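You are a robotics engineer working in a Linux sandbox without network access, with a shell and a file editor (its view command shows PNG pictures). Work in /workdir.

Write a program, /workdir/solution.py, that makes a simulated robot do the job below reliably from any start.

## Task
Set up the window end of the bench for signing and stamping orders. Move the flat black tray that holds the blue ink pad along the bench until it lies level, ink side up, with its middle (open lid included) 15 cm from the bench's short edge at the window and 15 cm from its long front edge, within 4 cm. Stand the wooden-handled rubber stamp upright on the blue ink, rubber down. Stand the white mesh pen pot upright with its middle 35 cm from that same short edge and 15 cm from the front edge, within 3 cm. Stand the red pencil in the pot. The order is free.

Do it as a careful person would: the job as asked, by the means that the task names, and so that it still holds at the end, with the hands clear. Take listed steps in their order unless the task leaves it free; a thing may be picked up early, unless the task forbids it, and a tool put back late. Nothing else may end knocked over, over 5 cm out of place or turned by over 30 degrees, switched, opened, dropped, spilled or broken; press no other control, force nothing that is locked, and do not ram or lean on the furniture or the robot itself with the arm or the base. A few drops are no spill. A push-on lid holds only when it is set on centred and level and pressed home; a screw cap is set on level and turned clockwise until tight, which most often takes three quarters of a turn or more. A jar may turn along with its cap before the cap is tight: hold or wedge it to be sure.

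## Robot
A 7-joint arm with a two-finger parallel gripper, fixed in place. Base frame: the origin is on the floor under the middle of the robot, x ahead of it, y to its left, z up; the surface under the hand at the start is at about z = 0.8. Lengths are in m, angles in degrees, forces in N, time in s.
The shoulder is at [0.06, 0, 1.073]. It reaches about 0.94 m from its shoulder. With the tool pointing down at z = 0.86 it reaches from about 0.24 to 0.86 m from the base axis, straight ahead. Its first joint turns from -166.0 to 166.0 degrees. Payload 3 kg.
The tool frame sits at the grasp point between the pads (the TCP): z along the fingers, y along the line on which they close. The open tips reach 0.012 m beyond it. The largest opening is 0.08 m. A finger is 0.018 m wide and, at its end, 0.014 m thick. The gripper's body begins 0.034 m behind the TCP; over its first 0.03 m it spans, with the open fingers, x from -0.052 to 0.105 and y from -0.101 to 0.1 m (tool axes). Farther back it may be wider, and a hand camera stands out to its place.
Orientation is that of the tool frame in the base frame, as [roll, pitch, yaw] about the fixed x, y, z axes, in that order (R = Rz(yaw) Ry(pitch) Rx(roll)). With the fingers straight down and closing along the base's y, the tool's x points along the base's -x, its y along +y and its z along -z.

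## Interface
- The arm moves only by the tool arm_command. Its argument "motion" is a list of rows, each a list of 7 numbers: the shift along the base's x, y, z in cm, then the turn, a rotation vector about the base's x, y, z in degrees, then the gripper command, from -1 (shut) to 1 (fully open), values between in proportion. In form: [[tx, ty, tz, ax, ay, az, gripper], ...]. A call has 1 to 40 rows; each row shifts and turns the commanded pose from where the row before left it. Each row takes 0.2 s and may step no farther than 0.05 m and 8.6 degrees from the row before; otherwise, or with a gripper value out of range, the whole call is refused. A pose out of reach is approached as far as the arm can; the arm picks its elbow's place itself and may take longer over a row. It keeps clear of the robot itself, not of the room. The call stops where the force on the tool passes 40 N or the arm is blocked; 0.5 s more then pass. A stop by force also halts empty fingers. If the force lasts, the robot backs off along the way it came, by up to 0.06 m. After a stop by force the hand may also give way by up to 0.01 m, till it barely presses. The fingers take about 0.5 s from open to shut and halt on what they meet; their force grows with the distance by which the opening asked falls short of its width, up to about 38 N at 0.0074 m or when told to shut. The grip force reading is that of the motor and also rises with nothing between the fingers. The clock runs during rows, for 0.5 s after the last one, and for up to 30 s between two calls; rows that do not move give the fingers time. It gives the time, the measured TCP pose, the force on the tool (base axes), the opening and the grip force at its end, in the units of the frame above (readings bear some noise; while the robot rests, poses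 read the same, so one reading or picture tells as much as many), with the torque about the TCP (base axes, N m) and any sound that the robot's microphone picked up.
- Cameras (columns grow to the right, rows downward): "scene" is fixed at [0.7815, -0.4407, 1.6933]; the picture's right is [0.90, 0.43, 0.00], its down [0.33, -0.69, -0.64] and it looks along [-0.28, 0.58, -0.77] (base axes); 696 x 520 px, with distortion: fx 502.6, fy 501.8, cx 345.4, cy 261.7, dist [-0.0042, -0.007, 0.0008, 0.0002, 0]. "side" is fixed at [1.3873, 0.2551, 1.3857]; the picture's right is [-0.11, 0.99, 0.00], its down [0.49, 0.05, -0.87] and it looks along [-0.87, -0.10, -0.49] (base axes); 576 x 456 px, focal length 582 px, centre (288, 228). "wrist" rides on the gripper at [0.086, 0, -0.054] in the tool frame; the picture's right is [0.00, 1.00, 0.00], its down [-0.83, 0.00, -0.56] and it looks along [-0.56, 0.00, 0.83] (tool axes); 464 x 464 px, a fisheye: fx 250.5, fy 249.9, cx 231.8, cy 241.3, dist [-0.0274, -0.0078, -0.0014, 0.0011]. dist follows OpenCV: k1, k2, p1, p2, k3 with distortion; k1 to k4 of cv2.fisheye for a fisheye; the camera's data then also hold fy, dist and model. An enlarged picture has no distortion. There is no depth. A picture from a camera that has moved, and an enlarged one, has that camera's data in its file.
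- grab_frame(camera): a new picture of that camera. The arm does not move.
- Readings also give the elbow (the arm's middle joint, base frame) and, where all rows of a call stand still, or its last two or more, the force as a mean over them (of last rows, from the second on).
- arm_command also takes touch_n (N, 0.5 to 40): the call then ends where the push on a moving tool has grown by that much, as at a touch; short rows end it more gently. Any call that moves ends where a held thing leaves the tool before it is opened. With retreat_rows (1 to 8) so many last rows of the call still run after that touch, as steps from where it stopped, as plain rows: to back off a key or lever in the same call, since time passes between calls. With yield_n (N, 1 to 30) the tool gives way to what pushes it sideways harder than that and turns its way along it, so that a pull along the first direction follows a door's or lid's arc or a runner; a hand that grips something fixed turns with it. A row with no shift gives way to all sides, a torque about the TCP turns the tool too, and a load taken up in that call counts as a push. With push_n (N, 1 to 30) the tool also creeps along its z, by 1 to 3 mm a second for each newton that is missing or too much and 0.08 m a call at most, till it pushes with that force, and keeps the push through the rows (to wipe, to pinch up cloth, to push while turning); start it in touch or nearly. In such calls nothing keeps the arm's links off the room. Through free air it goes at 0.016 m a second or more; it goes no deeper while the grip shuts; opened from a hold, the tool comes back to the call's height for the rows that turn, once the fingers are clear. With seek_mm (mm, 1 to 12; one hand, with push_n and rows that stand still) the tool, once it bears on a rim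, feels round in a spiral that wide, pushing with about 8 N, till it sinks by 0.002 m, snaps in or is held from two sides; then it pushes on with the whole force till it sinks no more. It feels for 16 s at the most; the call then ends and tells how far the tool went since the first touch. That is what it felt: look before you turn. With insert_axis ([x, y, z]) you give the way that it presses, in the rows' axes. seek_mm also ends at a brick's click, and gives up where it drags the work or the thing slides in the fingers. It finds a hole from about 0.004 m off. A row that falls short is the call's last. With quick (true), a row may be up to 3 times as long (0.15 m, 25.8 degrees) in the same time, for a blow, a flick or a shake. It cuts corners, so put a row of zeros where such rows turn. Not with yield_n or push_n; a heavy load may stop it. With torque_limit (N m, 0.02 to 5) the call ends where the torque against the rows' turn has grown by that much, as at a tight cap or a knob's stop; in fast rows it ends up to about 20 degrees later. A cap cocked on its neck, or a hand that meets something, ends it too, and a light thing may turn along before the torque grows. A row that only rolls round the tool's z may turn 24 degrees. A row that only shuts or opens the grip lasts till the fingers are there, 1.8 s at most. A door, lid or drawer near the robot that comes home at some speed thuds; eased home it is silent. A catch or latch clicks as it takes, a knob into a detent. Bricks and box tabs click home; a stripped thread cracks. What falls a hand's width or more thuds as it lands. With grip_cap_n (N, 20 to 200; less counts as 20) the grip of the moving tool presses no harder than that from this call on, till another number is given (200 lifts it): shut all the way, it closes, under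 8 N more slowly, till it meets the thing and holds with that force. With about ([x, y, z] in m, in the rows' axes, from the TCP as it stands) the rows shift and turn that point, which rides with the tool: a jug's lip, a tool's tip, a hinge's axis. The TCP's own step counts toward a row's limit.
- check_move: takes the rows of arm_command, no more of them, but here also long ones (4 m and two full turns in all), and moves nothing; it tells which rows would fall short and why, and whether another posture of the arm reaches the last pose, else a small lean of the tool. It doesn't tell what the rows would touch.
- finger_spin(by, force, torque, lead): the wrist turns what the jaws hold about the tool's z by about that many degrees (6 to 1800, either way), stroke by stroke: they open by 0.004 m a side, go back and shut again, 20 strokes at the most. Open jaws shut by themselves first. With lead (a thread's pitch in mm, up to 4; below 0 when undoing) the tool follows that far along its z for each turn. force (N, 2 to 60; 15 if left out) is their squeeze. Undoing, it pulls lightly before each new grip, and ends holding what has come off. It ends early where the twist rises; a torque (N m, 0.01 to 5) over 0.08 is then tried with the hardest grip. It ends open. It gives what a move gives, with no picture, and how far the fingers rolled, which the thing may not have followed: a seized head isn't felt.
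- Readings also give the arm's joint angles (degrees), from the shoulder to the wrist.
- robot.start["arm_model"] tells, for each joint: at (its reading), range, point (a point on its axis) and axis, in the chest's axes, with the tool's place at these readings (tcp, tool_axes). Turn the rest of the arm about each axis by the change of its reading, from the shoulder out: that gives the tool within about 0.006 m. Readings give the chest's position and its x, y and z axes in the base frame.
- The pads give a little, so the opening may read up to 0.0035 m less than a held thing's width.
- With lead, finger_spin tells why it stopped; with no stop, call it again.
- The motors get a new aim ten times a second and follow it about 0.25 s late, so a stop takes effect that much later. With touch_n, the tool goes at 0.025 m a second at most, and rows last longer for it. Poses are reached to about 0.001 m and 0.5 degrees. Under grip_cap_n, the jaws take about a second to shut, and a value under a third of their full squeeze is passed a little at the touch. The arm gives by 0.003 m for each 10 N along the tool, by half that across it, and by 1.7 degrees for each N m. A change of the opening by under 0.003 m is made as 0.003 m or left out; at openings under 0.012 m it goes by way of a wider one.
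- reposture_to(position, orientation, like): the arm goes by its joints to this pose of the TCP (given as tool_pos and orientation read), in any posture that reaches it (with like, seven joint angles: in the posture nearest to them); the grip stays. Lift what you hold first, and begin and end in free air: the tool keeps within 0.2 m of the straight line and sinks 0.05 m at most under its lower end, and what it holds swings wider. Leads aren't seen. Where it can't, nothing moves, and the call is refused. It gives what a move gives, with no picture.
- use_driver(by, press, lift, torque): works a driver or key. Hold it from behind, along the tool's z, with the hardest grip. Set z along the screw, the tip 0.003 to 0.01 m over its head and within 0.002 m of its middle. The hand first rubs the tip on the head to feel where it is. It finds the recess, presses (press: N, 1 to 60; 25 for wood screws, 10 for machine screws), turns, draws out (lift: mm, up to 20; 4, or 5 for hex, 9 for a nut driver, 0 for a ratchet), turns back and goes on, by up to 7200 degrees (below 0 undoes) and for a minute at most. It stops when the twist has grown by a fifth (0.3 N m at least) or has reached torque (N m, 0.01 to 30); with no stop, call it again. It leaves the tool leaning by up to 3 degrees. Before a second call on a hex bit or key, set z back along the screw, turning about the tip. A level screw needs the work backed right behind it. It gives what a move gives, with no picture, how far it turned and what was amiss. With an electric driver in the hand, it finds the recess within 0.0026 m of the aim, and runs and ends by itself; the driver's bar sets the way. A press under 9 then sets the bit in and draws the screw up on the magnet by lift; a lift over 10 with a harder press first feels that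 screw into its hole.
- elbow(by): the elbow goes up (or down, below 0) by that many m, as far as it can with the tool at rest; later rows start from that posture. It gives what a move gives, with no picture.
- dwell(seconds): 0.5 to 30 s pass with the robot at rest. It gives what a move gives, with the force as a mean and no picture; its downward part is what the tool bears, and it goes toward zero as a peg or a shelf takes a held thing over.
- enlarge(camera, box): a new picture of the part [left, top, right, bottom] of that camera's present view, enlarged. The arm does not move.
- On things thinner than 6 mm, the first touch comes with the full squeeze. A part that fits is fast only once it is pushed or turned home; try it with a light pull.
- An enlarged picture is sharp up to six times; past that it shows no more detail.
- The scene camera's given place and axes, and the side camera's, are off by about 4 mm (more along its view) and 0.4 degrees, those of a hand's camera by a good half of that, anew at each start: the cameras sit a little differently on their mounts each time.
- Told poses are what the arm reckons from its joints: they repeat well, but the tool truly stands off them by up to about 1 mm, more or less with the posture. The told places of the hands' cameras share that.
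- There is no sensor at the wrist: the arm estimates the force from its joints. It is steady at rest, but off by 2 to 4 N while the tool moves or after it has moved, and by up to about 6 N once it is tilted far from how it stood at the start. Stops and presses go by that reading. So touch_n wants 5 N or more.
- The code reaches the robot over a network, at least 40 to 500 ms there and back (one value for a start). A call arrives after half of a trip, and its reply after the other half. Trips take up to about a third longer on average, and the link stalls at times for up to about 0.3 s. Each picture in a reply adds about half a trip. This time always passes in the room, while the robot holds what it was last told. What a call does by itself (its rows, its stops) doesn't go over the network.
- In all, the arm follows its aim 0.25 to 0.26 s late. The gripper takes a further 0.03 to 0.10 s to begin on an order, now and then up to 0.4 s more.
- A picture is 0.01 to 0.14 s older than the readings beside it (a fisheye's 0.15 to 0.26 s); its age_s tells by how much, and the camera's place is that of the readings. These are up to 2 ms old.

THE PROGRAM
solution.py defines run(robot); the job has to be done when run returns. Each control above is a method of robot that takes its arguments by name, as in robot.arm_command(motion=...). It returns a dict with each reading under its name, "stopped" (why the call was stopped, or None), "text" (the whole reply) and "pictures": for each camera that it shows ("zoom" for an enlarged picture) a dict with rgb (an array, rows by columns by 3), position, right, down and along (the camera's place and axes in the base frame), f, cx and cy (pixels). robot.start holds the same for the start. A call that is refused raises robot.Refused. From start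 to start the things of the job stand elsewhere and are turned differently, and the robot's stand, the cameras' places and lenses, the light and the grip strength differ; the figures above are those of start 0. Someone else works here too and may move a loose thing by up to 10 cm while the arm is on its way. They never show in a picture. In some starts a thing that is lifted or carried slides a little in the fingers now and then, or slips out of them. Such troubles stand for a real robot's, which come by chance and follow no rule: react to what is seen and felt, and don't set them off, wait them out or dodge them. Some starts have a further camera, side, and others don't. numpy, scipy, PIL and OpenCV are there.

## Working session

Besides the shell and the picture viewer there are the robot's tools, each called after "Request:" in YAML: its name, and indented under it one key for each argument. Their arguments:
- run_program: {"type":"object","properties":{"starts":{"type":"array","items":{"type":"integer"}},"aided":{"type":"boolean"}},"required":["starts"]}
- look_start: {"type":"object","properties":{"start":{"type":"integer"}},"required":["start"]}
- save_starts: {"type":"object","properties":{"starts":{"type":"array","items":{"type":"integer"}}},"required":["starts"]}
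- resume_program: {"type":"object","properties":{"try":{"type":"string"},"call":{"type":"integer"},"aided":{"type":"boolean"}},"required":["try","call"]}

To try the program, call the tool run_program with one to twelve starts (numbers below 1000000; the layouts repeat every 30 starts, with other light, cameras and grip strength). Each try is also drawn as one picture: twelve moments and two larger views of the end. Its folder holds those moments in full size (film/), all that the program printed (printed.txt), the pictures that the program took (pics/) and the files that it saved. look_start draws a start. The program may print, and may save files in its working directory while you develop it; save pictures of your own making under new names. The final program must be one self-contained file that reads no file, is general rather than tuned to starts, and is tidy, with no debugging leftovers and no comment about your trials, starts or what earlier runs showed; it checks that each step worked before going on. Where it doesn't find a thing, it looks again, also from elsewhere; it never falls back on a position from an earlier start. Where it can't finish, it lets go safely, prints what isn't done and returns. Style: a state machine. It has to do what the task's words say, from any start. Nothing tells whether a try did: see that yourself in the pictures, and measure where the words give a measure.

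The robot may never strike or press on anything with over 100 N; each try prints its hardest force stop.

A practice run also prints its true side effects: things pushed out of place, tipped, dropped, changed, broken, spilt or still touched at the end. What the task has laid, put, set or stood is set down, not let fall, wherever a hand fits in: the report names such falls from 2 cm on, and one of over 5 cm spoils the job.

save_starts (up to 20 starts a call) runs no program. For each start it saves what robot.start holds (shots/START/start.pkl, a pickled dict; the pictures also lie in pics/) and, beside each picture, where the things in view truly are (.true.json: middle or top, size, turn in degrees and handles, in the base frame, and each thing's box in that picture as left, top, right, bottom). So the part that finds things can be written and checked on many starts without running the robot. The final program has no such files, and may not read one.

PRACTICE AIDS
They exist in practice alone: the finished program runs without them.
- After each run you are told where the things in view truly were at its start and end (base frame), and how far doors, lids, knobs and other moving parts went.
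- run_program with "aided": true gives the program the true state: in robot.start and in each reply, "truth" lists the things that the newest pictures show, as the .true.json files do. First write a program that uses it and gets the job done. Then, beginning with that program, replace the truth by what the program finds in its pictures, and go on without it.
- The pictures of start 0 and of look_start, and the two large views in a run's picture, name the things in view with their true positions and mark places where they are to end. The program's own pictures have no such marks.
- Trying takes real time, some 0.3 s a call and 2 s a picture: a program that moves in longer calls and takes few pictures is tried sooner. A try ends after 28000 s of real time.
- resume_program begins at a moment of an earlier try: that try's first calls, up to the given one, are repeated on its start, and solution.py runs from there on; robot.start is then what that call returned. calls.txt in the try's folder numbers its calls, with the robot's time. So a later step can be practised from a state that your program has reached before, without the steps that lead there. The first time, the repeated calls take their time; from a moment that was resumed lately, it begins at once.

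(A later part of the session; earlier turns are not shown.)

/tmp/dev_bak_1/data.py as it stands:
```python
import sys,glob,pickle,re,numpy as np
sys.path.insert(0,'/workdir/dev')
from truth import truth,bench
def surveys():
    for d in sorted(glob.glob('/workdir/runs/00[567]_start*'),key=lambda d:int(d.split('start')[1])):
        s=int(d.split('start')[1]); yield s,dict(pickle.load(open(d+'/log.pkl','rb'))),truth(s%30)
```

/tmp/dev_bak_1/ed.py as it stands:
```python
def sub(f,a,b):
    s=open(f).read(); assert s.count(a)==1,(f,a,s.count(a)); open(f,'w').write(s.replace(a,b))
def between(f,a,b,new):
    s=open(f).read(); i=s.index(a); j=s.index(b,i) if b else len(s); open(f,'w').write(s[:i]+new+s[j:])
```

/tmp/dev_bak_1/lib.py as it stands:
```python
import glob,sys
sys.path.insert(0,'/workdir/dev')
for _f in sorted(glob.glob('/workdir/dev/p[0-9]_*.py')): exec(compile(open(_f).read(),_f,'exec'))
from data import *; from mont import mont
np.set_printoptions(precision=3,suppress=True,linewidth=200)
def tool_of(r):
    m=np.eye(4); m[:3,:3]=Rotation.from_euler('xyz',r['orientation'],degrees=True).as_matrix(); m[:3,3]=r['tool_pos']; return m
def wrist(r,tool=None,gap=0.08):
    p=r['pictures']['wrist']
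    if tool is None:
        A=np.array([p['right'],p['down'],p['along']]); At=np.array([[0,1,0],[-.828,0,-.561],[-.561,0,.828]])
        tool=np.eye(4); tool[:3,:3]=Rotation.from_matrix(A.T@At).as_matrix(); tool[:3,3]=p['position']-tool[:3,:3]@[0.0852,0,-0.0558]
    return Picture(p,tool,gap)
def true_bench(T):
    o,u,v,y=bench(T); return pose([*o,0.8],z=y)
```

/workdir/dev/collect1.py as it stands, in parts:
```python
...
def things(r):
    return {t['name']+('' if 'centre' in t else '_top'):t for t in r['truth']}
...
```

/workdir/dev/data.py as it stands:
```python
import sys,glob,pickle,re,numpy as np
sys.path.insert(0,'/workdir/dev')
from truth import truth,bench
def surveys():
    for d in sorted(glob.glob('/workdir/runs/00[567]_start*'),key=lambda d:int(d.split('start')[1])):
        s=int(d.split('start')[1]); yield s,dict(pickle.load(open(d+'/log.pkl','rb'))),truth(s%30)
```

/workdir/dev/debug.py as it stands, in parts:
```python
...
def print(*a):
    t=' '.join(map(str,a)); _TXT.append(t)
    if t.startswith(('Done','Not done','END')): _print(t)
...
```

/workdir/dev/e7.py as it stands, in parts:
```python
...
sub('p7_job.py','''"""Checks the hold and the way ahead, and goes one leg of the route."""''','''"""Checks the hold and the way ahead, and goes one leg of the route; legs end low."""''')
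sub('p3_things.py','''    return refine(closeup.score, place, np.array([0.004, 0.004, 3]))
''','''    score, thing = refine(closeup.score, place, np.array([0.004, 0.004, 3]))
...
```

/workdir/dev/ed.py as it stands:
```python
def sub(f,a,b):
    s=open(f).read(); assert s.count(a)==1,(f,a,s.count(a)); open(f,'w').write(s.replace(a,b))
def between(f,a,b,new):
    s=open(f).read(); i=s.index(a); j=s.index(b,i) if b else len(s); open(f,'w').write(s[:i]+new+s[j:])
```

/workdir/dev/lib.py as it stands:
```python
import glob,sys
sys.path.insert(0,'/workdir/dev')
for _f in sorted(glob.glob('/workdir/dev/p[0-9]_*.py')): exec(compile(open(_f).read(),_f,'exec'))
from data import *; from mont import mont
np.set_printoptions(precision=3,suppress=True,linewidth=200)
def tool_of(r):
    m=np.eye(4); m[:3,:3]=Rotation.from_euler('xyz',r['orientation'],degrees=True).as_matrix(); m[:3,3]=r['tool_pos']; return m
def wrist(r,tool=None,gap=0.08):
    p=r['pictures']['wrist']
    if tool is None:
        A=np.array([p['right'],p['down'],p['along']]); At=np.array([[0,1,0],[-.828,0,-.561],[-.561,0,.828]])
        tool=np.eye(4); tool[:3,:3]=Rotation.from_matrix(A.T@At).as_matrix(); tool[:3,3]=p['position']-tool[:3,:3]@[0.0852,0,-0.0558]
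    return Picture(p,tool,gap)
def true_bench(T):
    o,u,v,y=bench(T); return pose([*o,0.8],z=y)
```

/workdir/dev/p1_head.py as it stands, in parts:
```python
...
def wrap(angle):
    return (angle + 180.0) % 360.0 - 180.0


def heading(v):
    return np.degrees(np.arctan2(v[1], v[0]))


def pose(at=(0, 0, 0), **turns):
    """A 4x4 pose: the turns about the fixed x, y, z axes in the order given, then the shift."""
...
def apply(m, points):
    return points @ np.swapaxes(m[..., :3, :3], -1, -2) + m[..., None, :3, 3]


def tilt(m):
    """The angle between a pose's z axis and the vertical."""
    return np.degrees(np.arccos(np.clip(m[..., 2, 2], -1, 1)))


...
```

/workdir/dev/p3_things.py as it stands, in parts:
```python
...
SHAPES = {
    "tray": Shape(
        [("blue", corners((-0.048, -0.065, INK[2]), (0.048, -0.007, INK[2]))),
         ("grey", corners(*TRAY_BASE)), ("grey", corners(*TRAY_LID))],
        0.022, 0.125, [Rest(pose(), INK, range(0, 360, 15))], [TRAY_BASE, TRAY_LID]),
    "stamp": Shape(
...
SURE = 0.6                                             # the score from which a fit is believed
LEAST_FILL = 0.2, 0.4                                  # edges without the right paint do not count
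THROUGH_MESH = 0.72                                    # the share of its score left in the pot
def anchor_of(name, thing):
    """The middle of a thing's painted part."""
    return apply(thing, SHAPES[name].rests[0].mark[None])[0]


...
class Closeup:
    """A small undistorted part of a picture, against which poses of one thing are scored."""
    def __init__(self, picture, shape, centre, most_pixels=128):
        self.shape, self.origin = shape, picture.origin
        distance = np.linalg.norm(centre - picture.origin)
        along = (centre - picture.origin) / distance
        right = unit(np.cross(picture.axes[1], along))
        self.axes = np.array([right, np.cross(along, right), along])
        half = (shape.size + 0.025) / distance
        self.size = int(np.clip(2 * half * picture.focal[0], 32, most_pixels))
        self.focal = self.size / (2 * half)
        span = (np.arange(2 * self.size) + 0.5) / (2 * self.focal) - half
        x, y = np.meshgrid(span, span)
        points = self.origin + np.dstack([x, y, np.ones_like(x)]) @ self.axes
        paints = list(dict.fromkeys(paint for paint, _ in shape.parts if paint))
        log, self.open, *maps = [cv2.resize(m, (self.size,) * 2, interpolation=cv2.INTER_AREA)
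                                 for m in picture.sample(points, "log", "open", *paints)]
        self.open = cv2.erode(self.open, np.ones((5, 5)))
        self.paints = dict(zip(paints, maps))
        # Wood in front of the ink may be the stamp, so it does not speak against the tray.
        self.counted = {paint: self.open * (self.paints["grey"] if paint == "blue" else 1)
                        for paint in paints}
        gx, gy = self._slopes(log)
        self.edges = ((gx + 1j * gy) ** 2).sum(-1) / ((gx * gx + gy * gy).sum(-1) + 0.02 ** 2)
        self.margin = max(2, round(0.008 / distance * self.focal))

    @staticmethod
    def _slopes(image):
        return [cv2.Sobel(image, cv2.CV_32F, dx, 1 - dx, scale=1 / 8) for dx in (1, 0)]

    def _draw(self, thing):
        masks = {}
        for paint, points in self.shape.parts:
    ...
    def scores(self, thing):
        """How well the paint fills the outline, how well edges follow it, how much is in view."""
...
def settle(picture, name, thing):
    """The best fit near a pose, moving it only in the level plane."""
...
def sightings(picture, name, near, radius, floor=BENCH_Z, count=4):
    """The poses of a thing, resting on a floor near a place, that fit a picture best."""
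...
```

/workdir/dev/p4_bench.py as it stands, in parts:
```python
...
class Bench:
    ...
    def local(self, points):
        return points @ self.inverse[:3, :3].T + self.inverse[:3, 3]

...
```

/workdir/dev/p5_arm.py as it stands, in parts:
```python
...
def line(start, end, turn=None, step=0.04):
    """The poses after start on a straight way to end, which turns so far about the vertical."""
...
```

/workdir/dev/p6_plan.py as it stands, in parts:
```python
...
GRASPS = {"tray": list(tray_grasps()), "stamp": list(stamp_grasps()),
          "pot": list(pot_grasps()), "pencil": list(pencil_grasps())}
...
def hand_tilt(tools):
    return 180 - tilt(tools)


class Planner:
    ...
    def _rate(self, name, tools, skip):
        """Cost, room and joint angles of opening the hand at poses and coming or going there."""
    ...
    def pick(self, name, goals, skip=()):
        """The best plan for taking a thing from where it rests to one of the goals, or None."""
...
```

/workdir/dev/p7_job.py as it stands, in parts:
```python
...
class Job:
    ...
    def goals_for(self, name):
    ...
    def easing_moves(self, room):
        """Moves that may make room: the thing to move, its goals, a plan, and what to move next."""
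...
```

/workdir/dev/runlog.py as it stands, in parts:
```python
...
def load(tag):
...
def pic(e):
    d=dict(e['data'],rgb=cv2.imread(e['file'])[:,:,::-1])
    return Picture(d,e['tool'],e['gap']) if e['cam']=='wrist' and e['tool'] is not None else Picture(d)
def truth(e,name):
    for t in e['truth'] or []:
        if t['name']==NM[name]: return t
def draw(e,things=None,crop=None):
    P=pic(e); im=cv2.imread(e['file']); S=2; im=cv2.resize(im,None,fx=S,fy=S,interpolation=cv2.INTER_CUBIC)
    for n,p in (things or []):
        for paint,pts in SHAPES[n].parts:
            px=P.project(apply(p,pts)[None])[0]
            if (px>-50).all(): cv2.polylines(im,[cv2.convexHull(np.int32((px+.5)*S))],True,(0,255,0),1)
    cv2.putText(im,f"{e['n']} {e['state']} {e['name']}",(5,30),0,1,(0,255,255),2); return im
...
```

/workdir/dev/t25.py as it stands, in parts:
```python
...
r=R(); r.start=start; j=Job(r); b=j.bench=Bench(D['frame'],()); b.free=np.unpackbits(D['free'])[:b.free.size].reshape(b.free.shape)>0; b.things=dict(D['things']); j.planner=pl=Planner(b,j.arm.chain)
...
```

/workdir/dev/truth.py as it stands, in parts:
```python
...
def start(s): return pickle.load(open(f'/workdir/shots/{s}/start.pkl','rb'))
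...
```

```bash
cd /workdir/dev && cat > t32.py <<'E'
from runlog import *
rows=[];fal=[];chk=[]
for run in sorted(glob.glob('/workdir/runs/022_*')+glob.glob('/workdir/runs/021_*'))[int(sys.argv[1])::2]:
    D,L=load(os.path.basename(run))
    for e in [e for e in L if e['state'] in(None,'find_bench','survey','check','search')]:
        P=pic(e); t=truth(e,'tray')
        if e['state']=='check' and 'tray' in e['things']: chk.append(settle(P,'tray',e['things']['tray']).score); continue
        for s in sightings(P,'tray',P.origin if P.on_hand else np.array([.55,0,.8]),0.6,count=3):
            ok=t and np.linalg.norm(s.pose[:3,3]-t['centre'])<0.05
            (rows if ok else fal).append((s.score,int(run.split('start')[1]),e['n']))
print(len(rows),np.percentile(np.array(rows)[:,0],[0,5,25,50,100]),'check',np.percentile(chk,[0,5,25,50])); print(np.array(sorted(fal)[::-1][:6]).tolist())
E
(python3 t32.py 0 & python3 t32.py 1; wait) 2>&1
cat > e8.py <<'E'
from ed import *
between('p3_things.py',"        # Wood in front of the ink","        gx, gy = self._slopes(log)",'''        self.margin = max(2, round(0.008 / distance * self.focal))
        self.counted = dict.fromkeys(paints, self.open)
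        if "blue" in paints:
            # Wood in front of the ink and gaps within it may be the stamp, so they don't count.
            gaps = cv2.morphologyEx(self.paints["blue"], cv2.MORPH_BLACKHAT,
                                    np.ones((6 * self.margin + 1,) * 2))
            self.counted["blue"] = self.open * self.paints["grey"] * (1 - gaps)
''')
sub('p3_things.py',"0.02 ** 2)\n        self.margin = max(2, round(0.008 / distance * self.focal))\n","0.02 ** 2)\n")
E
python3 e8.py; (python3 t32.py 0 & python3 t32.py 1; wait) 2>&1
```

```text
97 [0.069 0.494 0.855 0.88  0.92 ] check [0.655 0.669 0.717 0.743]
[[0.6098977526028951, 43.0, 22.0], [0.45387924804041785, 31.0, 30.0], [0.42162296772003177, 38.0, 0.0], [0.3750372449557175, 43.0, 31.0], [0.3447893301646124, 39.0, 30.0], [0.3433411518732669, 31.0, 30.0]]
133 [0.    0.103 0.696 0.874 0.919] check [0.212 0.332 0.718 0.766]
[[0.42162296772003177, 38.0, 0.0], [0.4032340982544708, 38.0, 208.0], [0.39428482055664066, 42.0, 0.0], [0.38702871004742034, 49.0, 0.0], [0.361367930316095, 44.0, 30.0], [0.34968306417654077, 46.0, 199.0]]
97 [0.068 0.494 0.855 0.88  0.92 ] check [0.719 0.729 0.761 0.794]
[[0.6098808566729228, 43.0, 22.0], [0.45390509261439244, 31.0, 30.0], [0.42731320460643313, 38.0, 0.0], [0.39460391600926714, 45.0, 0.0], [0.3871781886923481, 31.0, 24.0], [0.3836763223012289, 43.0, 31.0]]
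133 [0.    0.157 0.724 0.874 0.919] check [0.7   0.741 0.782 0.809]
[[0.42731320460643313, 38.0, 0.0], [0.4084501530498443, 38.0, 208.0], [0.39811515013379445, 42.0, 0.0], [0.3867042064725773, 49.0, 24.0], [0.3733680190019101, 44.0, 30.0], [0.36150548060740983, 49.0, 0.0]]
```

```bash
cd /workdir/dev && cat > t33.py <<'E'
from t25 import *
name='stamp'
e=[e for e in L if e['state']=='inspect' and e['name']=='stamp' and e['n']>=int(sys.argv[2])][0]
b.things=dict(e['things']); j.name=name
for n,t in b.things.items(): print(n,b.local(t[:3,3]),'tilt',tilt(t).round(),'z-axis heading in bench',wrap(heading(t[:3,2])-heading(b.frame[:3,0])).round())
print('shoulder',b.local(j.arm.chain.shoulder))
p=pl.pick(name,j.goals_for(name)); print('direct',p and (p.cost,p.room))
tools=b.things[name]@np.array([g.pick for g in GRASPS[name]]); c,r,q=pl._rate(name,tools,(name,))
for i in np.argsort(c)[:10]: print(round(c[i],2),round(r[i],4),hand_tilt(tools[i]).round(),b.frame[:3,:3].T@tools[i][:3,2],b.frame[:3,:3].T@tools[i][:3,0],q[i].round())
for m,g,p,l in j.easing_moves(-1): print(m,p and (round(p.cost,2),round(p.room,4),b.local(p.goal.pose[:3,3])))
im=np.dstack([b.free[0]*255,b.free[1]*255,b.free[1]*255]).astype(np.uint8).transpose(1,0,2)[::-1]
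im=cv2.resize(im,None,fx=3,fy=3,interpolation=0)
ee=b.local(apply(b.things[name],np.array([[0,0,0],[0,0,.078]])))[:,:2]; px=[(int((x+.1)/.005*3),int(im.shape[0]-(y+.1)/.005*3)) for x,y in ee]; cv2.line(im,*px,(0,0,255),3); cv2.circle(im,px[1],9,(0,0,255),-1)
cv2.imwrite('/workdir/m1.png',np.hstack([im,cv2.resize(cv2.imread(e['file']),(480,480))]))
E
python3 t33.py 022_start44 90; cat p1_head.py | sed -n 1,140p
```

```text
pot [0.877 0.145 0.   ] tilt 0.0 z-axis heading in bench 45.0
pencil [0.975 0.099 0.004] tilt 0.0 z-axis heading in bench 45.0
tray [0.151 0.152 0.   ] tilt 0.0 z-axis heading in bench 45.0
stamp [0.417 0.236 0.016] tilt 90.0 z-axis heading in bench 76.0
shoulder [ 0.421 -0.388  0.273]
direct None
28.03 -0.082 0.0 [ 0. -0. -1.] [0.243 0.97  0.   ] [  44.   43.    0.   95.    0.   43. -167.]
28.03 -0.036 0.0 [-0.  0. -1.] [-0.243 -0.97   0.   ] [44. 43.  0. 95.  0. 43. 13.]
28.03 -0.0406 5.0 [ 0.085 -0.021 -0.996] [-0.243 -0.97  -0.   ] [44. 43.  0. 93. -7. 45. 19.]
28.03 -0.079 5.0 [ 0.085 -0.021 -0.996] [0.243 0.97  0.   ] [  44.   43.    0.   93.   -7.   45. -161.]
28.03 -0.0384 5.0 [-0.085  0.021 -0.996] [-0.243 -0.97  -0.   ] [43. 42.  0. 95.  7. 41.  7.]
28.05 -0.0831 5.0 [-0.085  0.021 -0.996] [0.243 0.97  0.   ] [  43.   42.    0.   96.    7.   41. -173.]
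inf -1.0 106.0 [-0.534 -0.802  0.267] [-0.842  0.478 -0.25 ] [0. 0. 0. 0. 0. 0. 0.]
inf -1.0 71.0 [-0.142 -0.933 -0.33 ] [-0.937  0.235 -0.259] [0. 0. 0. 0. 0. 0. 0.]
inf -1.0 90.0 [-0.243 -0.97  -0.   ] [-0.937  0.235 -0.259] [0. 0. 0. 0. 0. 0. 0.]
inf -1.0 109.0 [-0.314 -0.89   0.33 ] [-0.937  0.235 -0.259] [0. 0. 0. 0. 0. 0. 0.]
stamp (np.float64(43.63), np.float64(-0.036), array([0.41 , 0.2  , 0.016]))
stamp (np.float64(49.15), np.float64(-0.036), array([0.38 , 0.22 , 0.016]))
stamp (np.float64(46.21), np.float64(-0.036), array([0.41 , 0.18 , 0.016]))
stamp (np.float64(48.33), np.float64(-0.082), array([0.41 , 0.22 , 0.016]))
stamp None
"""Sets up the window end of the bench: ink tray, rubber stamp, pen pot and pencil.

The program is a state machine (class Job).  It measures the bench's corner and the fixed
clutter with the hand camera, finds the four things by fitting their outlines to the pictures,
and then does one move at a time, chosen from what it sees, until it sees the job done.
Lengths are in metres and angles in degrees, in the robot's base frame.
"""
import itertools
from collections import Counter, namedtuple
from contextlib import suppress
from functools import partial

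import cv2
import numpy as np
from scipy import ndimage, optimize, spatial
from scipy.spatial.transform import Rotation

BENCH_Z = 0.8
UP = np.array([0.0, 0.0, 1.0])


# ---------------------------------------------------------------- geometry

def ramp(x, zero, one):
    return np.clip((x - zero) / (one - zero), 0.0, 1.0)


def unit(v):
    return v / np.linalg.norm(v)


def wrap(angle):
    return (angle + 180.0) % 360.0 - 180.0


def heading(v):
    return np.degrees(np.arctan2(v[1], v[0]))


def pose(at=(0, 0, 0), **turns):
    """A 4x4 pose: the turns about the fixed x, y, z axes in the order given, then the shift."""
    m = np.eye(4)
    for axis, angle in turns.items():
        i, j = {"x": (1, 2), "y": (2, 0), "z": (0, 1)}[axis]
        c, s = np.cos(np.radians(angle)), np.sin(np.radians(angle))
        m[[i, j]] = c * m[i] - s * m[j], s * m[i] + c * m[j]
    m[:3, 3] = at
    return m


def shifted(m, by):
    m = m.copy()
    m[..., :3, 3] += by
    return m


def spun(m, angle):
    """The pose turned about the vertical through its origin."""
    out = pose(z=angle) @ m
    out[:3, 3] = m[:3, 3]
    return out


def apply(m, points):
    return points @ np.swapaxes(m[..., :3, :3], -1, -2) + m[..., None, :3, 3]


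def tilt(m):
    """The angle between a pose's z axis and the vertical."""
    return np.degrees(np.arccos(np.clip(m[..., 2, 2], -1, 1)))


def corners(low, high):
    return np.array(list(itertools.product(*zip(low, high))), float)


def ring(radius, z, count=20):
    a = np.linspace(0, 2 * np.pi, count, endpoint=False)
    return np.column_stack([radius * np.cos(a), radius * np.sin(a), np.full(count, z)])


def ball(radius, z):
    return np.vstack([ring(radius * np.cos(a), z + radius * np.sin(a))
                      for a in np.linspace(-1.4, 1.4, 9)])


def box_distance(points, low, high):
    d = np.abs(points - np.add(low, high) / 2) - np.subtract(high, low) / 2
    return np.linalg.norm(np.maximum(d, 0), axis=-1) + np.minimum(d.max(-1), 0)


def prism_distance(sideways, above):
    return np.hypot(np.maximum(sideways, 0), np.maximum(above, 0)) + np.minimum(
        np.maximum(sideways, above), 0)


# ---------------------------------------------------------------- the hand's shape

TIP = 0.012                                            # the tips reach this far beyond the TCP
HAND_BOXES = [
    ((-0.021, -0.102, -0.070), (0.021, 0.102, -0.034)),    # body, lower half
    ((-0.031, -0.104, -0.125), (0.031, 0.104, -0.070)),    # body, upper half
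    ((-0.052, -0.018, -0.083), (-0.021, 0.018, -0.046)),   # box on its back
    ((0.078, -0.015, -0.085), (0.109, 0.015, -0.052)),     # camera
    ((0.031, -0.006, -0.098), (0.078, 0.006, -0.078)),     # camera stalk
    ((-0.045, -0.090, -0.155), (0.045, 0.045, -0.115)),    # flange
    ((-0.060, -0.060, -0.270), (0.060, 0.060, -0.155)),    # wrist
]


def finger_boxes(gap):
    g = gap / 2
    one = [((-0.009, g, -0.008), (0.009, g + 0.014, TIP)),
           ((-0.010, g + 0.008, -0.020), (0.010, g + 0.021, -0.008)),
           ((-0.011, g + 0.010, -0.034), (0.011, g + 0.025, -0.020))]
    return one + [((a[0], -b[1], a[2]), (b[0], -a[1], b[2])) for a, b in one]


def box_points(boxes, step):
    """Points all over the faces of boxes."""
    points = []
    for low, high in boxes:
        axes = [np.linspace(a, b, int(np.ceil((b - a) / step)) + 1) for a, b in zip(low, high)]
        p = np.array(list(itertools.product(*axes)))
        points.append(p[box_distance(p, low, high) > -1e-6])
    return np.vstack(points)


HAND_POINTS = box_points(HAND_BOXES, 0.025)
```

View /workdir/m1.png

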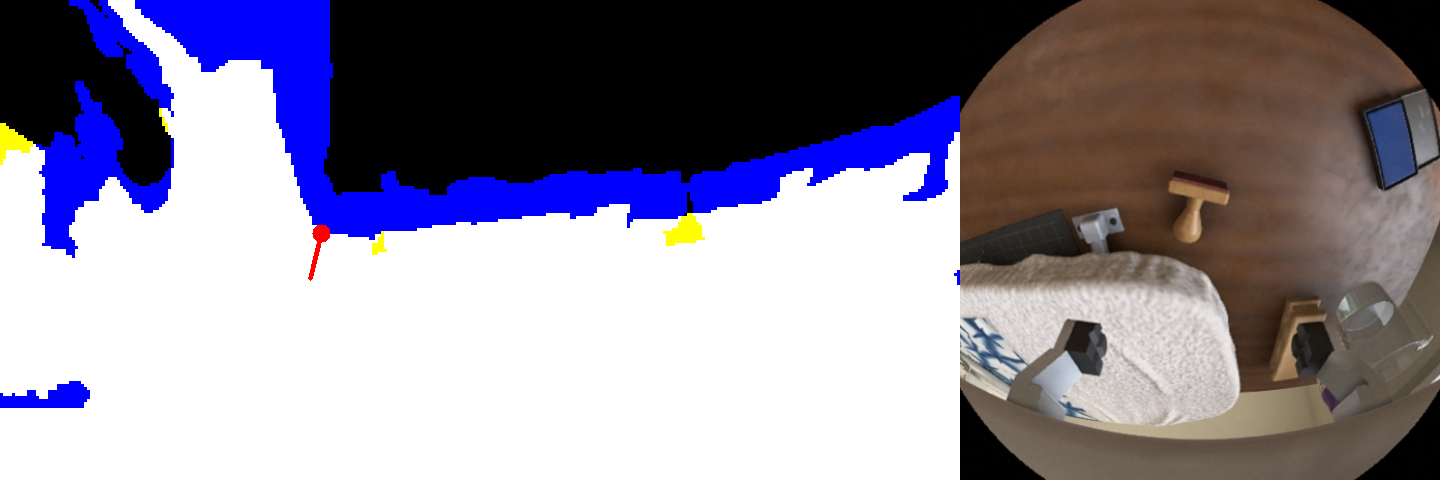

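```bash
cd /workdir/dev && for s in 38 39 42 43 45 48 49; do echo "== $s"; grep -E "^[a-z_]+ \(|plan |stopped" ../runs/022_start$s/dbg.txt | grep -v make_plan\  | grep -v "arm_command" | cut -c1-130; done; cat > t34.py <<'E'
from runlog import *
D,L=load(sys.argv[1]); n=sys.argv[4]
for e in L:
    if int(sys.argv[2])<=e['n']<=int(sys.argv[3]):
        P=pic(e); th=e['things'][n]; s=settle(P,n,th); c=Closeup(P,SHAPES[n],anchor_of(n,th)); print(e['n'],e['state'],round(s.score,2),np.round(c.scores(s.pose),2))
E
python3 t34.py 022_start44 128 151 pot
```

```text
== 38
   plan tray cost 0.15 room 30 to [0.15, 0.15, 0.0] tilt 0/0 n 17 cpu 0.2
approach (tray): it has moved
   plan tray cost 0.15 room 36 to [0.15, 0.15, 0.0] tilt 0/0 n 14 cpu 0.2
   plan stamp cost 0.22 room 17 to [0.19, 0.15, 0.01] tilt 0/0 n 20 cpu 0.3
   plan pot cost 0.01 room 64 to [0.35, 0.15, 0.0] tilt 0/0 n 25 cpu 0.3
approach (pot): it is not under the hand
   plan pot cost 0.01 room 64 to [0.35, 0.15, 0.0] tilt 0/0 n 25 cpu 0.3
approach (pot): it is not under the hand
   plan pot cost 0.01 room 64 to [0.35, 0.15, 0.0] tilt 0/0 n 25 cpu 0.3
approach (pot): it is not under the hand
   plan pot cost 0.01 room 64 to [0.35, 0.15, 0.0] tilt 0/0 n 25 cpu 0.3
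inspect (pencil): it is no longer where it was
   plan pencil cost 1.20 room 18 to [0.36, 0.15, 0.08] tilt 22/44 n 34 cpu 1.1
== 39
   plan tray cost 0.19 room 31 to [0.15, 0.15, 0.0] tilt 0/0 n 20 cpu 0.2
approach (tray): it has moved
   plan tray cost 0.25 room 25 to [0.15, 0.15, 0.0] tilt 0/0 n 15 cpu 0.3
   plan stamp cost 0.31 room 17 to [0.12, 0.13, 0.01] tilt 0/0 n 10 cpu 0.4
grasp (stamp): stopped in row 3: the held thing left the tool; the commanded pose is now the measured one
   plan stamp cost 0.30 room 17 to [0.12, 0.13, 0.01] tilt 0/0 n 10 cpu 0.4
   plan pot cost 0.13 room 56 to [0.35, 0.15, 0.0] tilt 0/0 n 17 cpu 0.9
carry (pot): it has slid in the fingers
   plan pot cost 0.07 room 70 to [0.35, 0.15, 0.0] tilt 0/0 n 10 cpu 0.3
   plan pencil cost 1.34 room 21 to [0.34, 0.15, 0.08] tilt 12/54 n 30 cpu 0.4
== 42
   plan stamp cost 0.39 room 17 to [0.55, 0.18, 0.01] tilt 0/0 n 8 cpu 3.2
   plan tray cost 0.08 room 26 to [0.15, 0.15, 0.0] tilt 0/0 n 16 cpu 0.2
   plan pot cost 0.19 room 30 to [0.35, 0.15, 0.0] tilt 0/0 n 18 cpu 1.4
approach (pot): it has moved
   plan pot cost 0.17 room 28 to [0.35, 0.15, 0.0] tilt 0/0 n 21 cpu 1.7
carry (pot): stopped in row 6: the held thing left the tool; the commanded pose is now the measured one
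   plan pot cost 0.02 room 77 to [0.35, 0.15, 0.0] tilt 0/0 n 11 cpu 0.3
   plan pencil cost 0.00 room 51 to [0.93, 0.16, 0.0] tilt 0/0 n RAKE cpu 3.5
   plan pencil cost 1.28 room 17 to [0.34, 0.15, 0.08] tilt 12/54 n 31 cpu 0.4
== 43
   plan stamp cost 0.36 room 17 to [0.57, 0.11, 0.01] tilt 0/0 n 7 cpu 2.7
carry (stamp): stopped in row 6: the held thing left the tool; the commanded pose is now the measured one
   plan stamp cost 0.49 room 17 to [0.57, 0.11, 0.01] tilt 0/0 n 5 cpu 6.4
   plan tray cost 0.18 room 30 to [0.15, 0.15, 0.0] tilt 0/0 n 19 cpu 0.2
   plan pot cost 0.01 room 52 to [0.35, 0.15, 0.0] tilt 0/0 n 16 cpu 0.3
   plan pencil cost 0.72 room 20 to [1.03, 0.17, 0.0] tilt 42/42 n RAKE cpu 0.6
   plan pencil cost 1.33 room 24 to [0.36, 0.15, 0.08] tilt 22/44 n 34 cpu 1.1
== 45
   plan stamp cost 0.40 room 24 to [0.62, 0.24, 0.0] tilt 0/0 n 9 cpu 4.7
   plan tray cost 0.02 room 30 to [0.15, 0.15, 0.0] tilt 0/0 n 22 cpu 0.2
   plan stamp cost 0.36 room 15 to [0.15, 0.12, 0.01] tilt 0/0 n 21 cpu 0.4
   plan pot cost 0.14 room 16 to [0.35, 0.15, 0.0] tilt 0/0 n 26 cpu 1.3
   plan pencil cost 1.05 room 24 to [0.33, 0.15, 0.08] tilt 22/44 n 34 cpu 0.5
== 48
   plan tray cost 0.08 room 37 to [0.15, 0.15, 0.0] tilt 0/0 n 15 cpu 0.2
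   plan stamp cost 1.91 room 2 to [0.15, 0.11, 0.01] tilt 25/25 n 26 cpu 3.9
   plan pot cost 0.11 room 59 to [0.35, 0.15, 0.0] tilt 0/0 n 16 cpu 0.7
   plan pencil cost 0.99 room 24 to [0.34, 0.15, 0.08] tilt 32/34 n 29 cpu 0.7
== 49
   plan tray cost 0.18 room 22 to [0.15, 0.15, 0.0] tilt 0/0 n 16 cpu 0.4
   plan stamp cost 0.24 room 17 to [0.12, 0.12, 0.01] tilt 0/0 n 12 cpu 0.4
   plan pot cost 0.21 room 30 to [0.35, 0.15, 0.0] tilt 0/0 n 21 cpu 2.0
approach (pot): it has moved
   plan pot cost 0.13 room 56 to [0.35, 0.15, 0.0] tilt 0/0 n 19 cpu 1.0
   plan pencil cost 0.93 room 24 to [0.34, 0.15, 0.08] tilt 22/44 n 36 cpu 0.4
129 inspect 0.83 [0.64 0.92 1.  ]
134 approach 0.66 [0.38 0.89 1.  ]
137 approach 0.48 [0.34 0.85 0.86]
143 inspect 0.83 [0.65 0.93 1.  ]
148 approach 0.64 [0.38 0.88 1.  ]
151 approach 0.7 [0.43 0.83 0.86]
```

```bash
cd /workdir/dev && grep -n -B8 -A14 "no longer where" ../runs/022_start38/dbg.txt | cut -c1-150; grep -n "pencil at" ../runs/022_start38/dbg.txt; python3 - <<'E'
from lib import *
import pickle
s=pickle.load(open(sorted(glob.glob('/workdir/shots/*/start.pkl'))[0],'rb')); print(s['arm_model']['range'])
E
```

```text
78-177 review pot t=301 j=[49, 0, 6, 131, 0, 49, 70]
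79-   pot at [0.353, 0.149, 0.0] tilt 0 err [1, -1, 0]
80-180 inspect pencil t=304 j=[49, 0, 6, 131, 0, 49, 70]
81-187 make_plan pencil t=316 j=[39, 39, 24, 73, -15, 72, -62]
82-make_plan (pencil): there is no room to take it
83-190 recover pencil t=327 j=[47, 9, 20, 103, -3, 68, 22]
84-191 inspect pencil t=329 j=[47, 9, 20, 103, -3, 68, 22]
85-     196 reposture_to None [54.7, 36.2, 2.0, 73.7, -1.2, 70.2, -69.7]
86:inspect (pencil): it is no longer where it was
87-198 recover pencil t=340 j=[55, 36, 2, 74, -1, 70, -70]
88-199 search pencil t=342 j=[55, 36, 2, 74, -1, 70, -70]
89-     206 reposture_to None [-0.2, 35.0, -0.3, 70.6, 0.2, 74.5, 0.2]
90-   pencil at [1.034, 0.174, 0.004] tilt 0 err [2, -1, 0]
91-208 inspect pencil t=358 j=[0, 35, 0, 71, 0, 74, 0]
92-211 make_plan pencil t=362 j=[0, 36, 0, 73, 0, 70, -1]
93-   plan pencil cost 1.20 room 18 to [0.36, 0.15, 0.08] tilt 22/44 n 34 cpu 1.1
94-211 approach pencil t=362 j=[0, 36, 0, 73, 0, 70, -1]
95-219 grasp pencil t=375 j=[-20, 49, 16, 81, 11, 41, -71]
96-   feel left 6.1 z 0.8148 f [-1.1, -2.5, 2.0]
97-   held gap 0.0062 nominal err [1, 0, 0]
98-   held gap 0.0062 nominal err [1, 1, 0]
99-   held gap 0.0062 nominal err [-1, 1, 0]
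100-   held gap 0.0062 nominal err [-1, 1, -1]
8:   pencil at [0.284, 0.516, 0.004] tilt 0 err [-286, 772, 0]
90:   pencil at [1.034, 0.174, 0.004] tilt 0 err [2, -1, 0]
106:   pencil at [0.367, 0.151, 0.076] tilt 55 err [0, 1, 0]
[[-164.0, 164.0], [-99.0, 99.0], [-164.0, 164.0], [6.0, 174.0], [-164.0, 164.0], [-33.0, 179.0], [-209.0, 119.0]]
```

```bash
cd /workdir/dev && sed -i 's/^LEAST_FILL = 0.2, 0.4 /LEAST_FILL = 0.1, 0.25/' p3_things.py && grep -n LEAST_FILL p3_things.py && cat > t35.py <<'E'
from runlog import *
def contrast(c,thing):
    m=c._draw(thing)['red']; band=np.minimum(8*cv2.blur(m,(2*c.margin+1,)*2),1)*(1-m); r=c.paints['red']
    return (r*m).sum()/(m.sum()+1e-6),(r*band).sum()/(band.sum()+1e-6)
ims=[]
for tag in ('022_start38','021_start38'):
  D,L=load(tag)
  for e in [e for e in L if e['cam']=='wrist' and (e['n']<30 or e['state']=='inspect' and e['name']=='pencil')][:14]:
    P=pic(e)
    for s in sightings(P,'pencil',P.origin,0.45):
        if s.score>0.5:
            c=Closeup(P,SHAPES['pencil'],anchor_of('pencil',s.pose)); print(tag,e['n'],round(s.score,2),s.pose[:3,3],np.round([*c.scores(s.pose),*contrast(c,s.pose)],2))
            if s.pose[1,3]>0.4 and len(ims)<3:
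                ims.append(np.hstack([cv2.resize(draw(e,[('pencil',s.pose)]),(600,600)),cv2.resize(np.uint8(np.dstack([P.maps['red']]*3)*255),(600,600))]))
cv2.imwrite('/workdir/m1.png',np.vstack(ims[:2]))
E
python3 t35.py
```

```text
57:LEAST_FILL = 0.1, 0.25                                 # edges without the right paint do not count
193:    return Sighting(score * ramp(closeup.scores(thing)[0], *LEAST_FILL), thing)
022_start38 0 0.72 [0.579 0.764 0.804] [0.51 0.81 1.   0.17 0.05]
022_start38 29 0.81 [ 0.867 -0.009  0.804] [0.79 0.82 1.   0.94 0.19]
021_start38 0 0.72 [0.579 0.764 0.804] [0.51 0.81 1.   0.17 0.05]
021_start38 29 0.81 [ 0.866 -0.01   0.804] [0.78 0.82 1.   0.93 0.18]
```

View /workdir/m1.png

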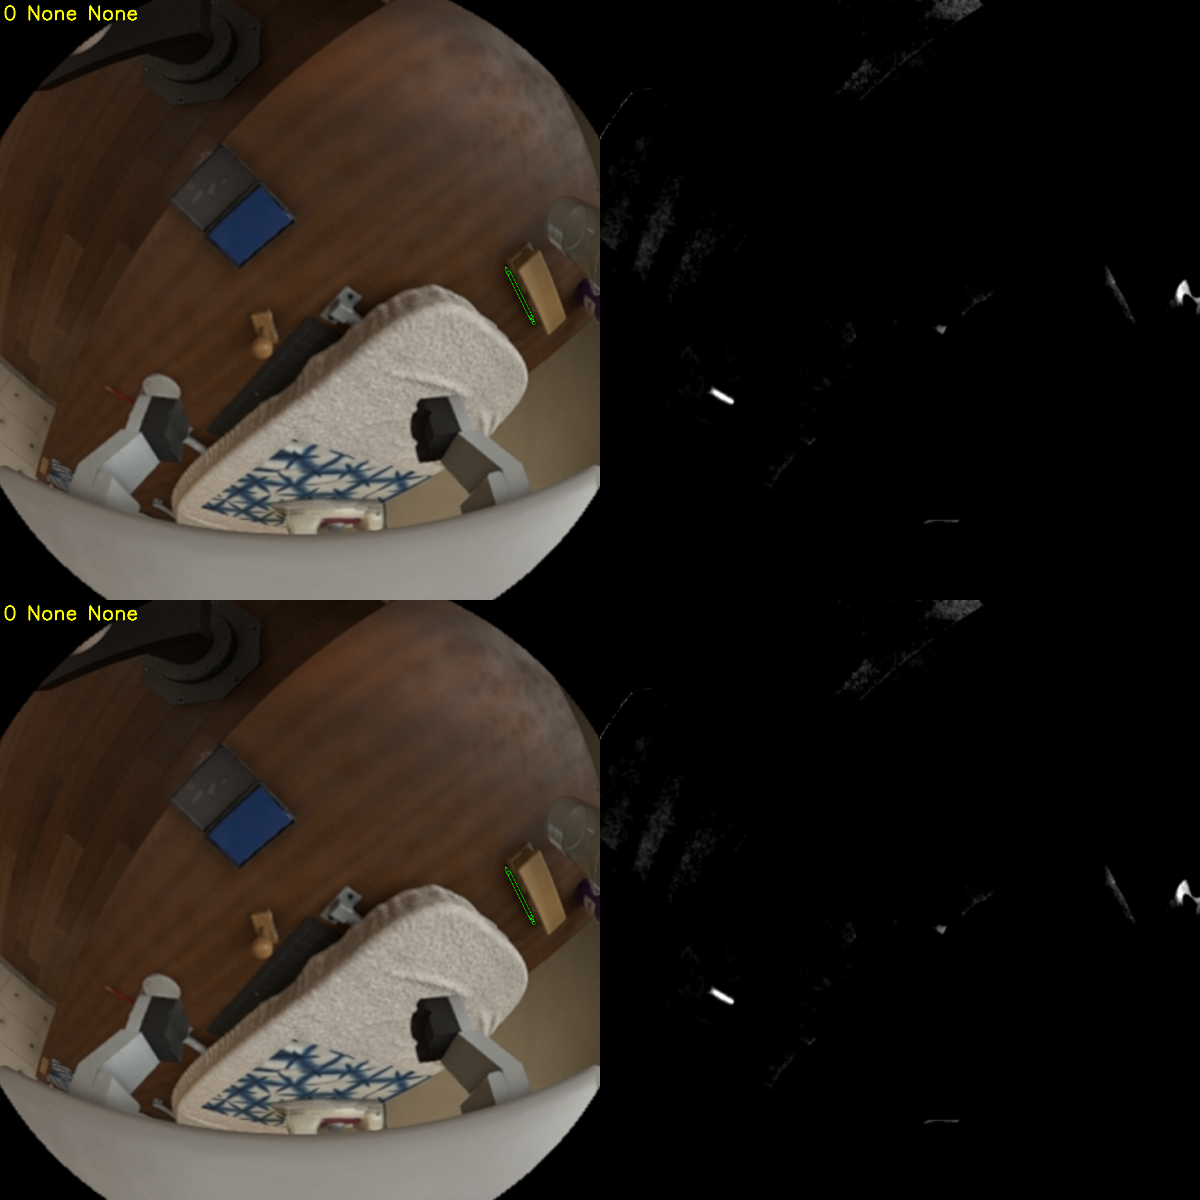

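```bash
cd /workdir/dev && cat > t36.py <<'E'
from runlog import *
from collections import defaultdict
def level(c,thing):
    p=c.shape.parts[0][0]; m=c._draw(thing)[p]*c.counted[p]; r=c.paints[p]
    return (r*m).sum()/(m.sum()+1e-6)
rows=defaultdict(list);fal=defaultdict(list)
for run in sorted(glob.glob('/workdir/runs/02[12]_*')+glob.glob('/workdir/runs/016_*'))[int(sys.argv[1])::2]:
    D,L=load(os.path.basename(run))
    for e in [e for e in L if e['cam']=='wrist' and e['state'] in(None,'survey','inspect','approach')]:
        P=pic(e)
        for n in ([e['name']] if e['name'] else ['pencil']):
            t=truth(e,n); th=(e['things'] or {}).get(n)
            ss=[settle(P,n,th)] if e['name'] and th is not None else sightings(P,n,P.origin,0.45,count=2)
            for s in ss:
                if s.score<0.55: continue
                c=Closeup(P,SHAPES[n],anchor_of(n,s.pose)); ok=t and np.linalg.norm(s.pose[:2,3]-t['centre'][:2])<0.05
                (rows if ok else fal)[n].append((s.score,c.scores(s.pose)[0],level(c,s.pose),np.linalg.norm(s.pose[:3,3]-P.origin),int(run.split('start')[1]),e['n']))
for n in rows:
    r=np.array(rows[n]); print(n,len(r),'fill',np.percentile(r[:,1],[0,5,50]),'level',np.percentile(r[:,2],[0,2,5,25,50]))
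    if n=='pencil': print(r[np.argsort(r[:,2])[:5]])
    if fal[n]: print(' false',np.array(sorted(fal[n])[::-1][:8]))
E
(python3 t36.py 0 >o0 & python3 t36.py 1 >o1; wait) 2>&1; cat o0 o1
```

```text
pencil 98 fill [0.493 0.638 0.894] level [0.321 0.419 0.584 0.758 0.828]
[[  0.777   0.732   0.321   0.523  13.     26.   ]
 [  0.718   0.577   0.357   0.603  37.      0.   ]
 [  0.703   0.493   0.423   0.187  35.    149.   ]
 [  0.719   0.665   0.444   0.369  15.     29.   ]
 [  0.711   0.513   0.567   0.131  35.    152.   ]]
 false [[  0.721   0.513   0.166   0.633  38.      0.   ]
 [  0.712   0.486   0.096   0.361  38.    187.   ]
 [  0.656   0.318   0.047   0.361  38.    198.   ]
 [  0.632   0.499   0.226   0.515  49.      0.   ]
 [  0.616   0.514   0.115   0.475  32.      0.   ]
 [  0.553   0.516   0.21    0.531  11.      0.   ]]
tray 49 fill [0.483 0.733 0.906] level [0.131 0.395 0.488 0.926 0.991]
stamp 57 fill [0.601 0.609 0.833] level [0.316 0.329 0.35  0.501 0.57 ]
pot 67 fill [0.34  0.375 0.65 ] level [0.484 0.509 0.586 0.682 0.749]
pencil 71 fill [0.365 0.645 0.913] level [0.11  0.319 0.46  0.723 0.84 ]
[[  0.579   0.365   0.11    0.412  36.     27.   ]
 [  0.815   0.807   0.25    0.514  36.      0.   ]
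 [  0.76    0.74    0.423   0.184  14.    163.   ]
 [  0.563   0.587   0.425   0.484  31.     27.   ]
 [  0.778   0.671   0.495   0.356  31.     30.   ]]
 false [[  0.721   0.513   0.166   0.633  38.      0.   ]
 [  0.7     0.456   0.089   0.365  38.    238.   ]
 [  0.7     0.416   0.084   0.363  38.    146.   ]
 [  0.69    0.406   0.076   0.364  38.    176.   ]
 [  0.684   0.433   0.077   0.363  38.    166.   ]
 [  0.681   0.402   0.078   0.365  38.    197.   ]
 [  0.68    0.406   0.072   0.364  38.    187.   ]
 [  0.679   0.359   0.058   0.363  38.    217.   ]]
tray 49 fill [0.608 0.741 0.901] level [0.295 0.429 0.597 0.939 0.986]
stamp 44 fill [0.738 0.791 0.861] level [0.406 0.422 0.458 0.567 0.604]
pot 42 fill [0.478 0.519 0.688] level [0.621 0.622 0.636 0.711 0.753]
```

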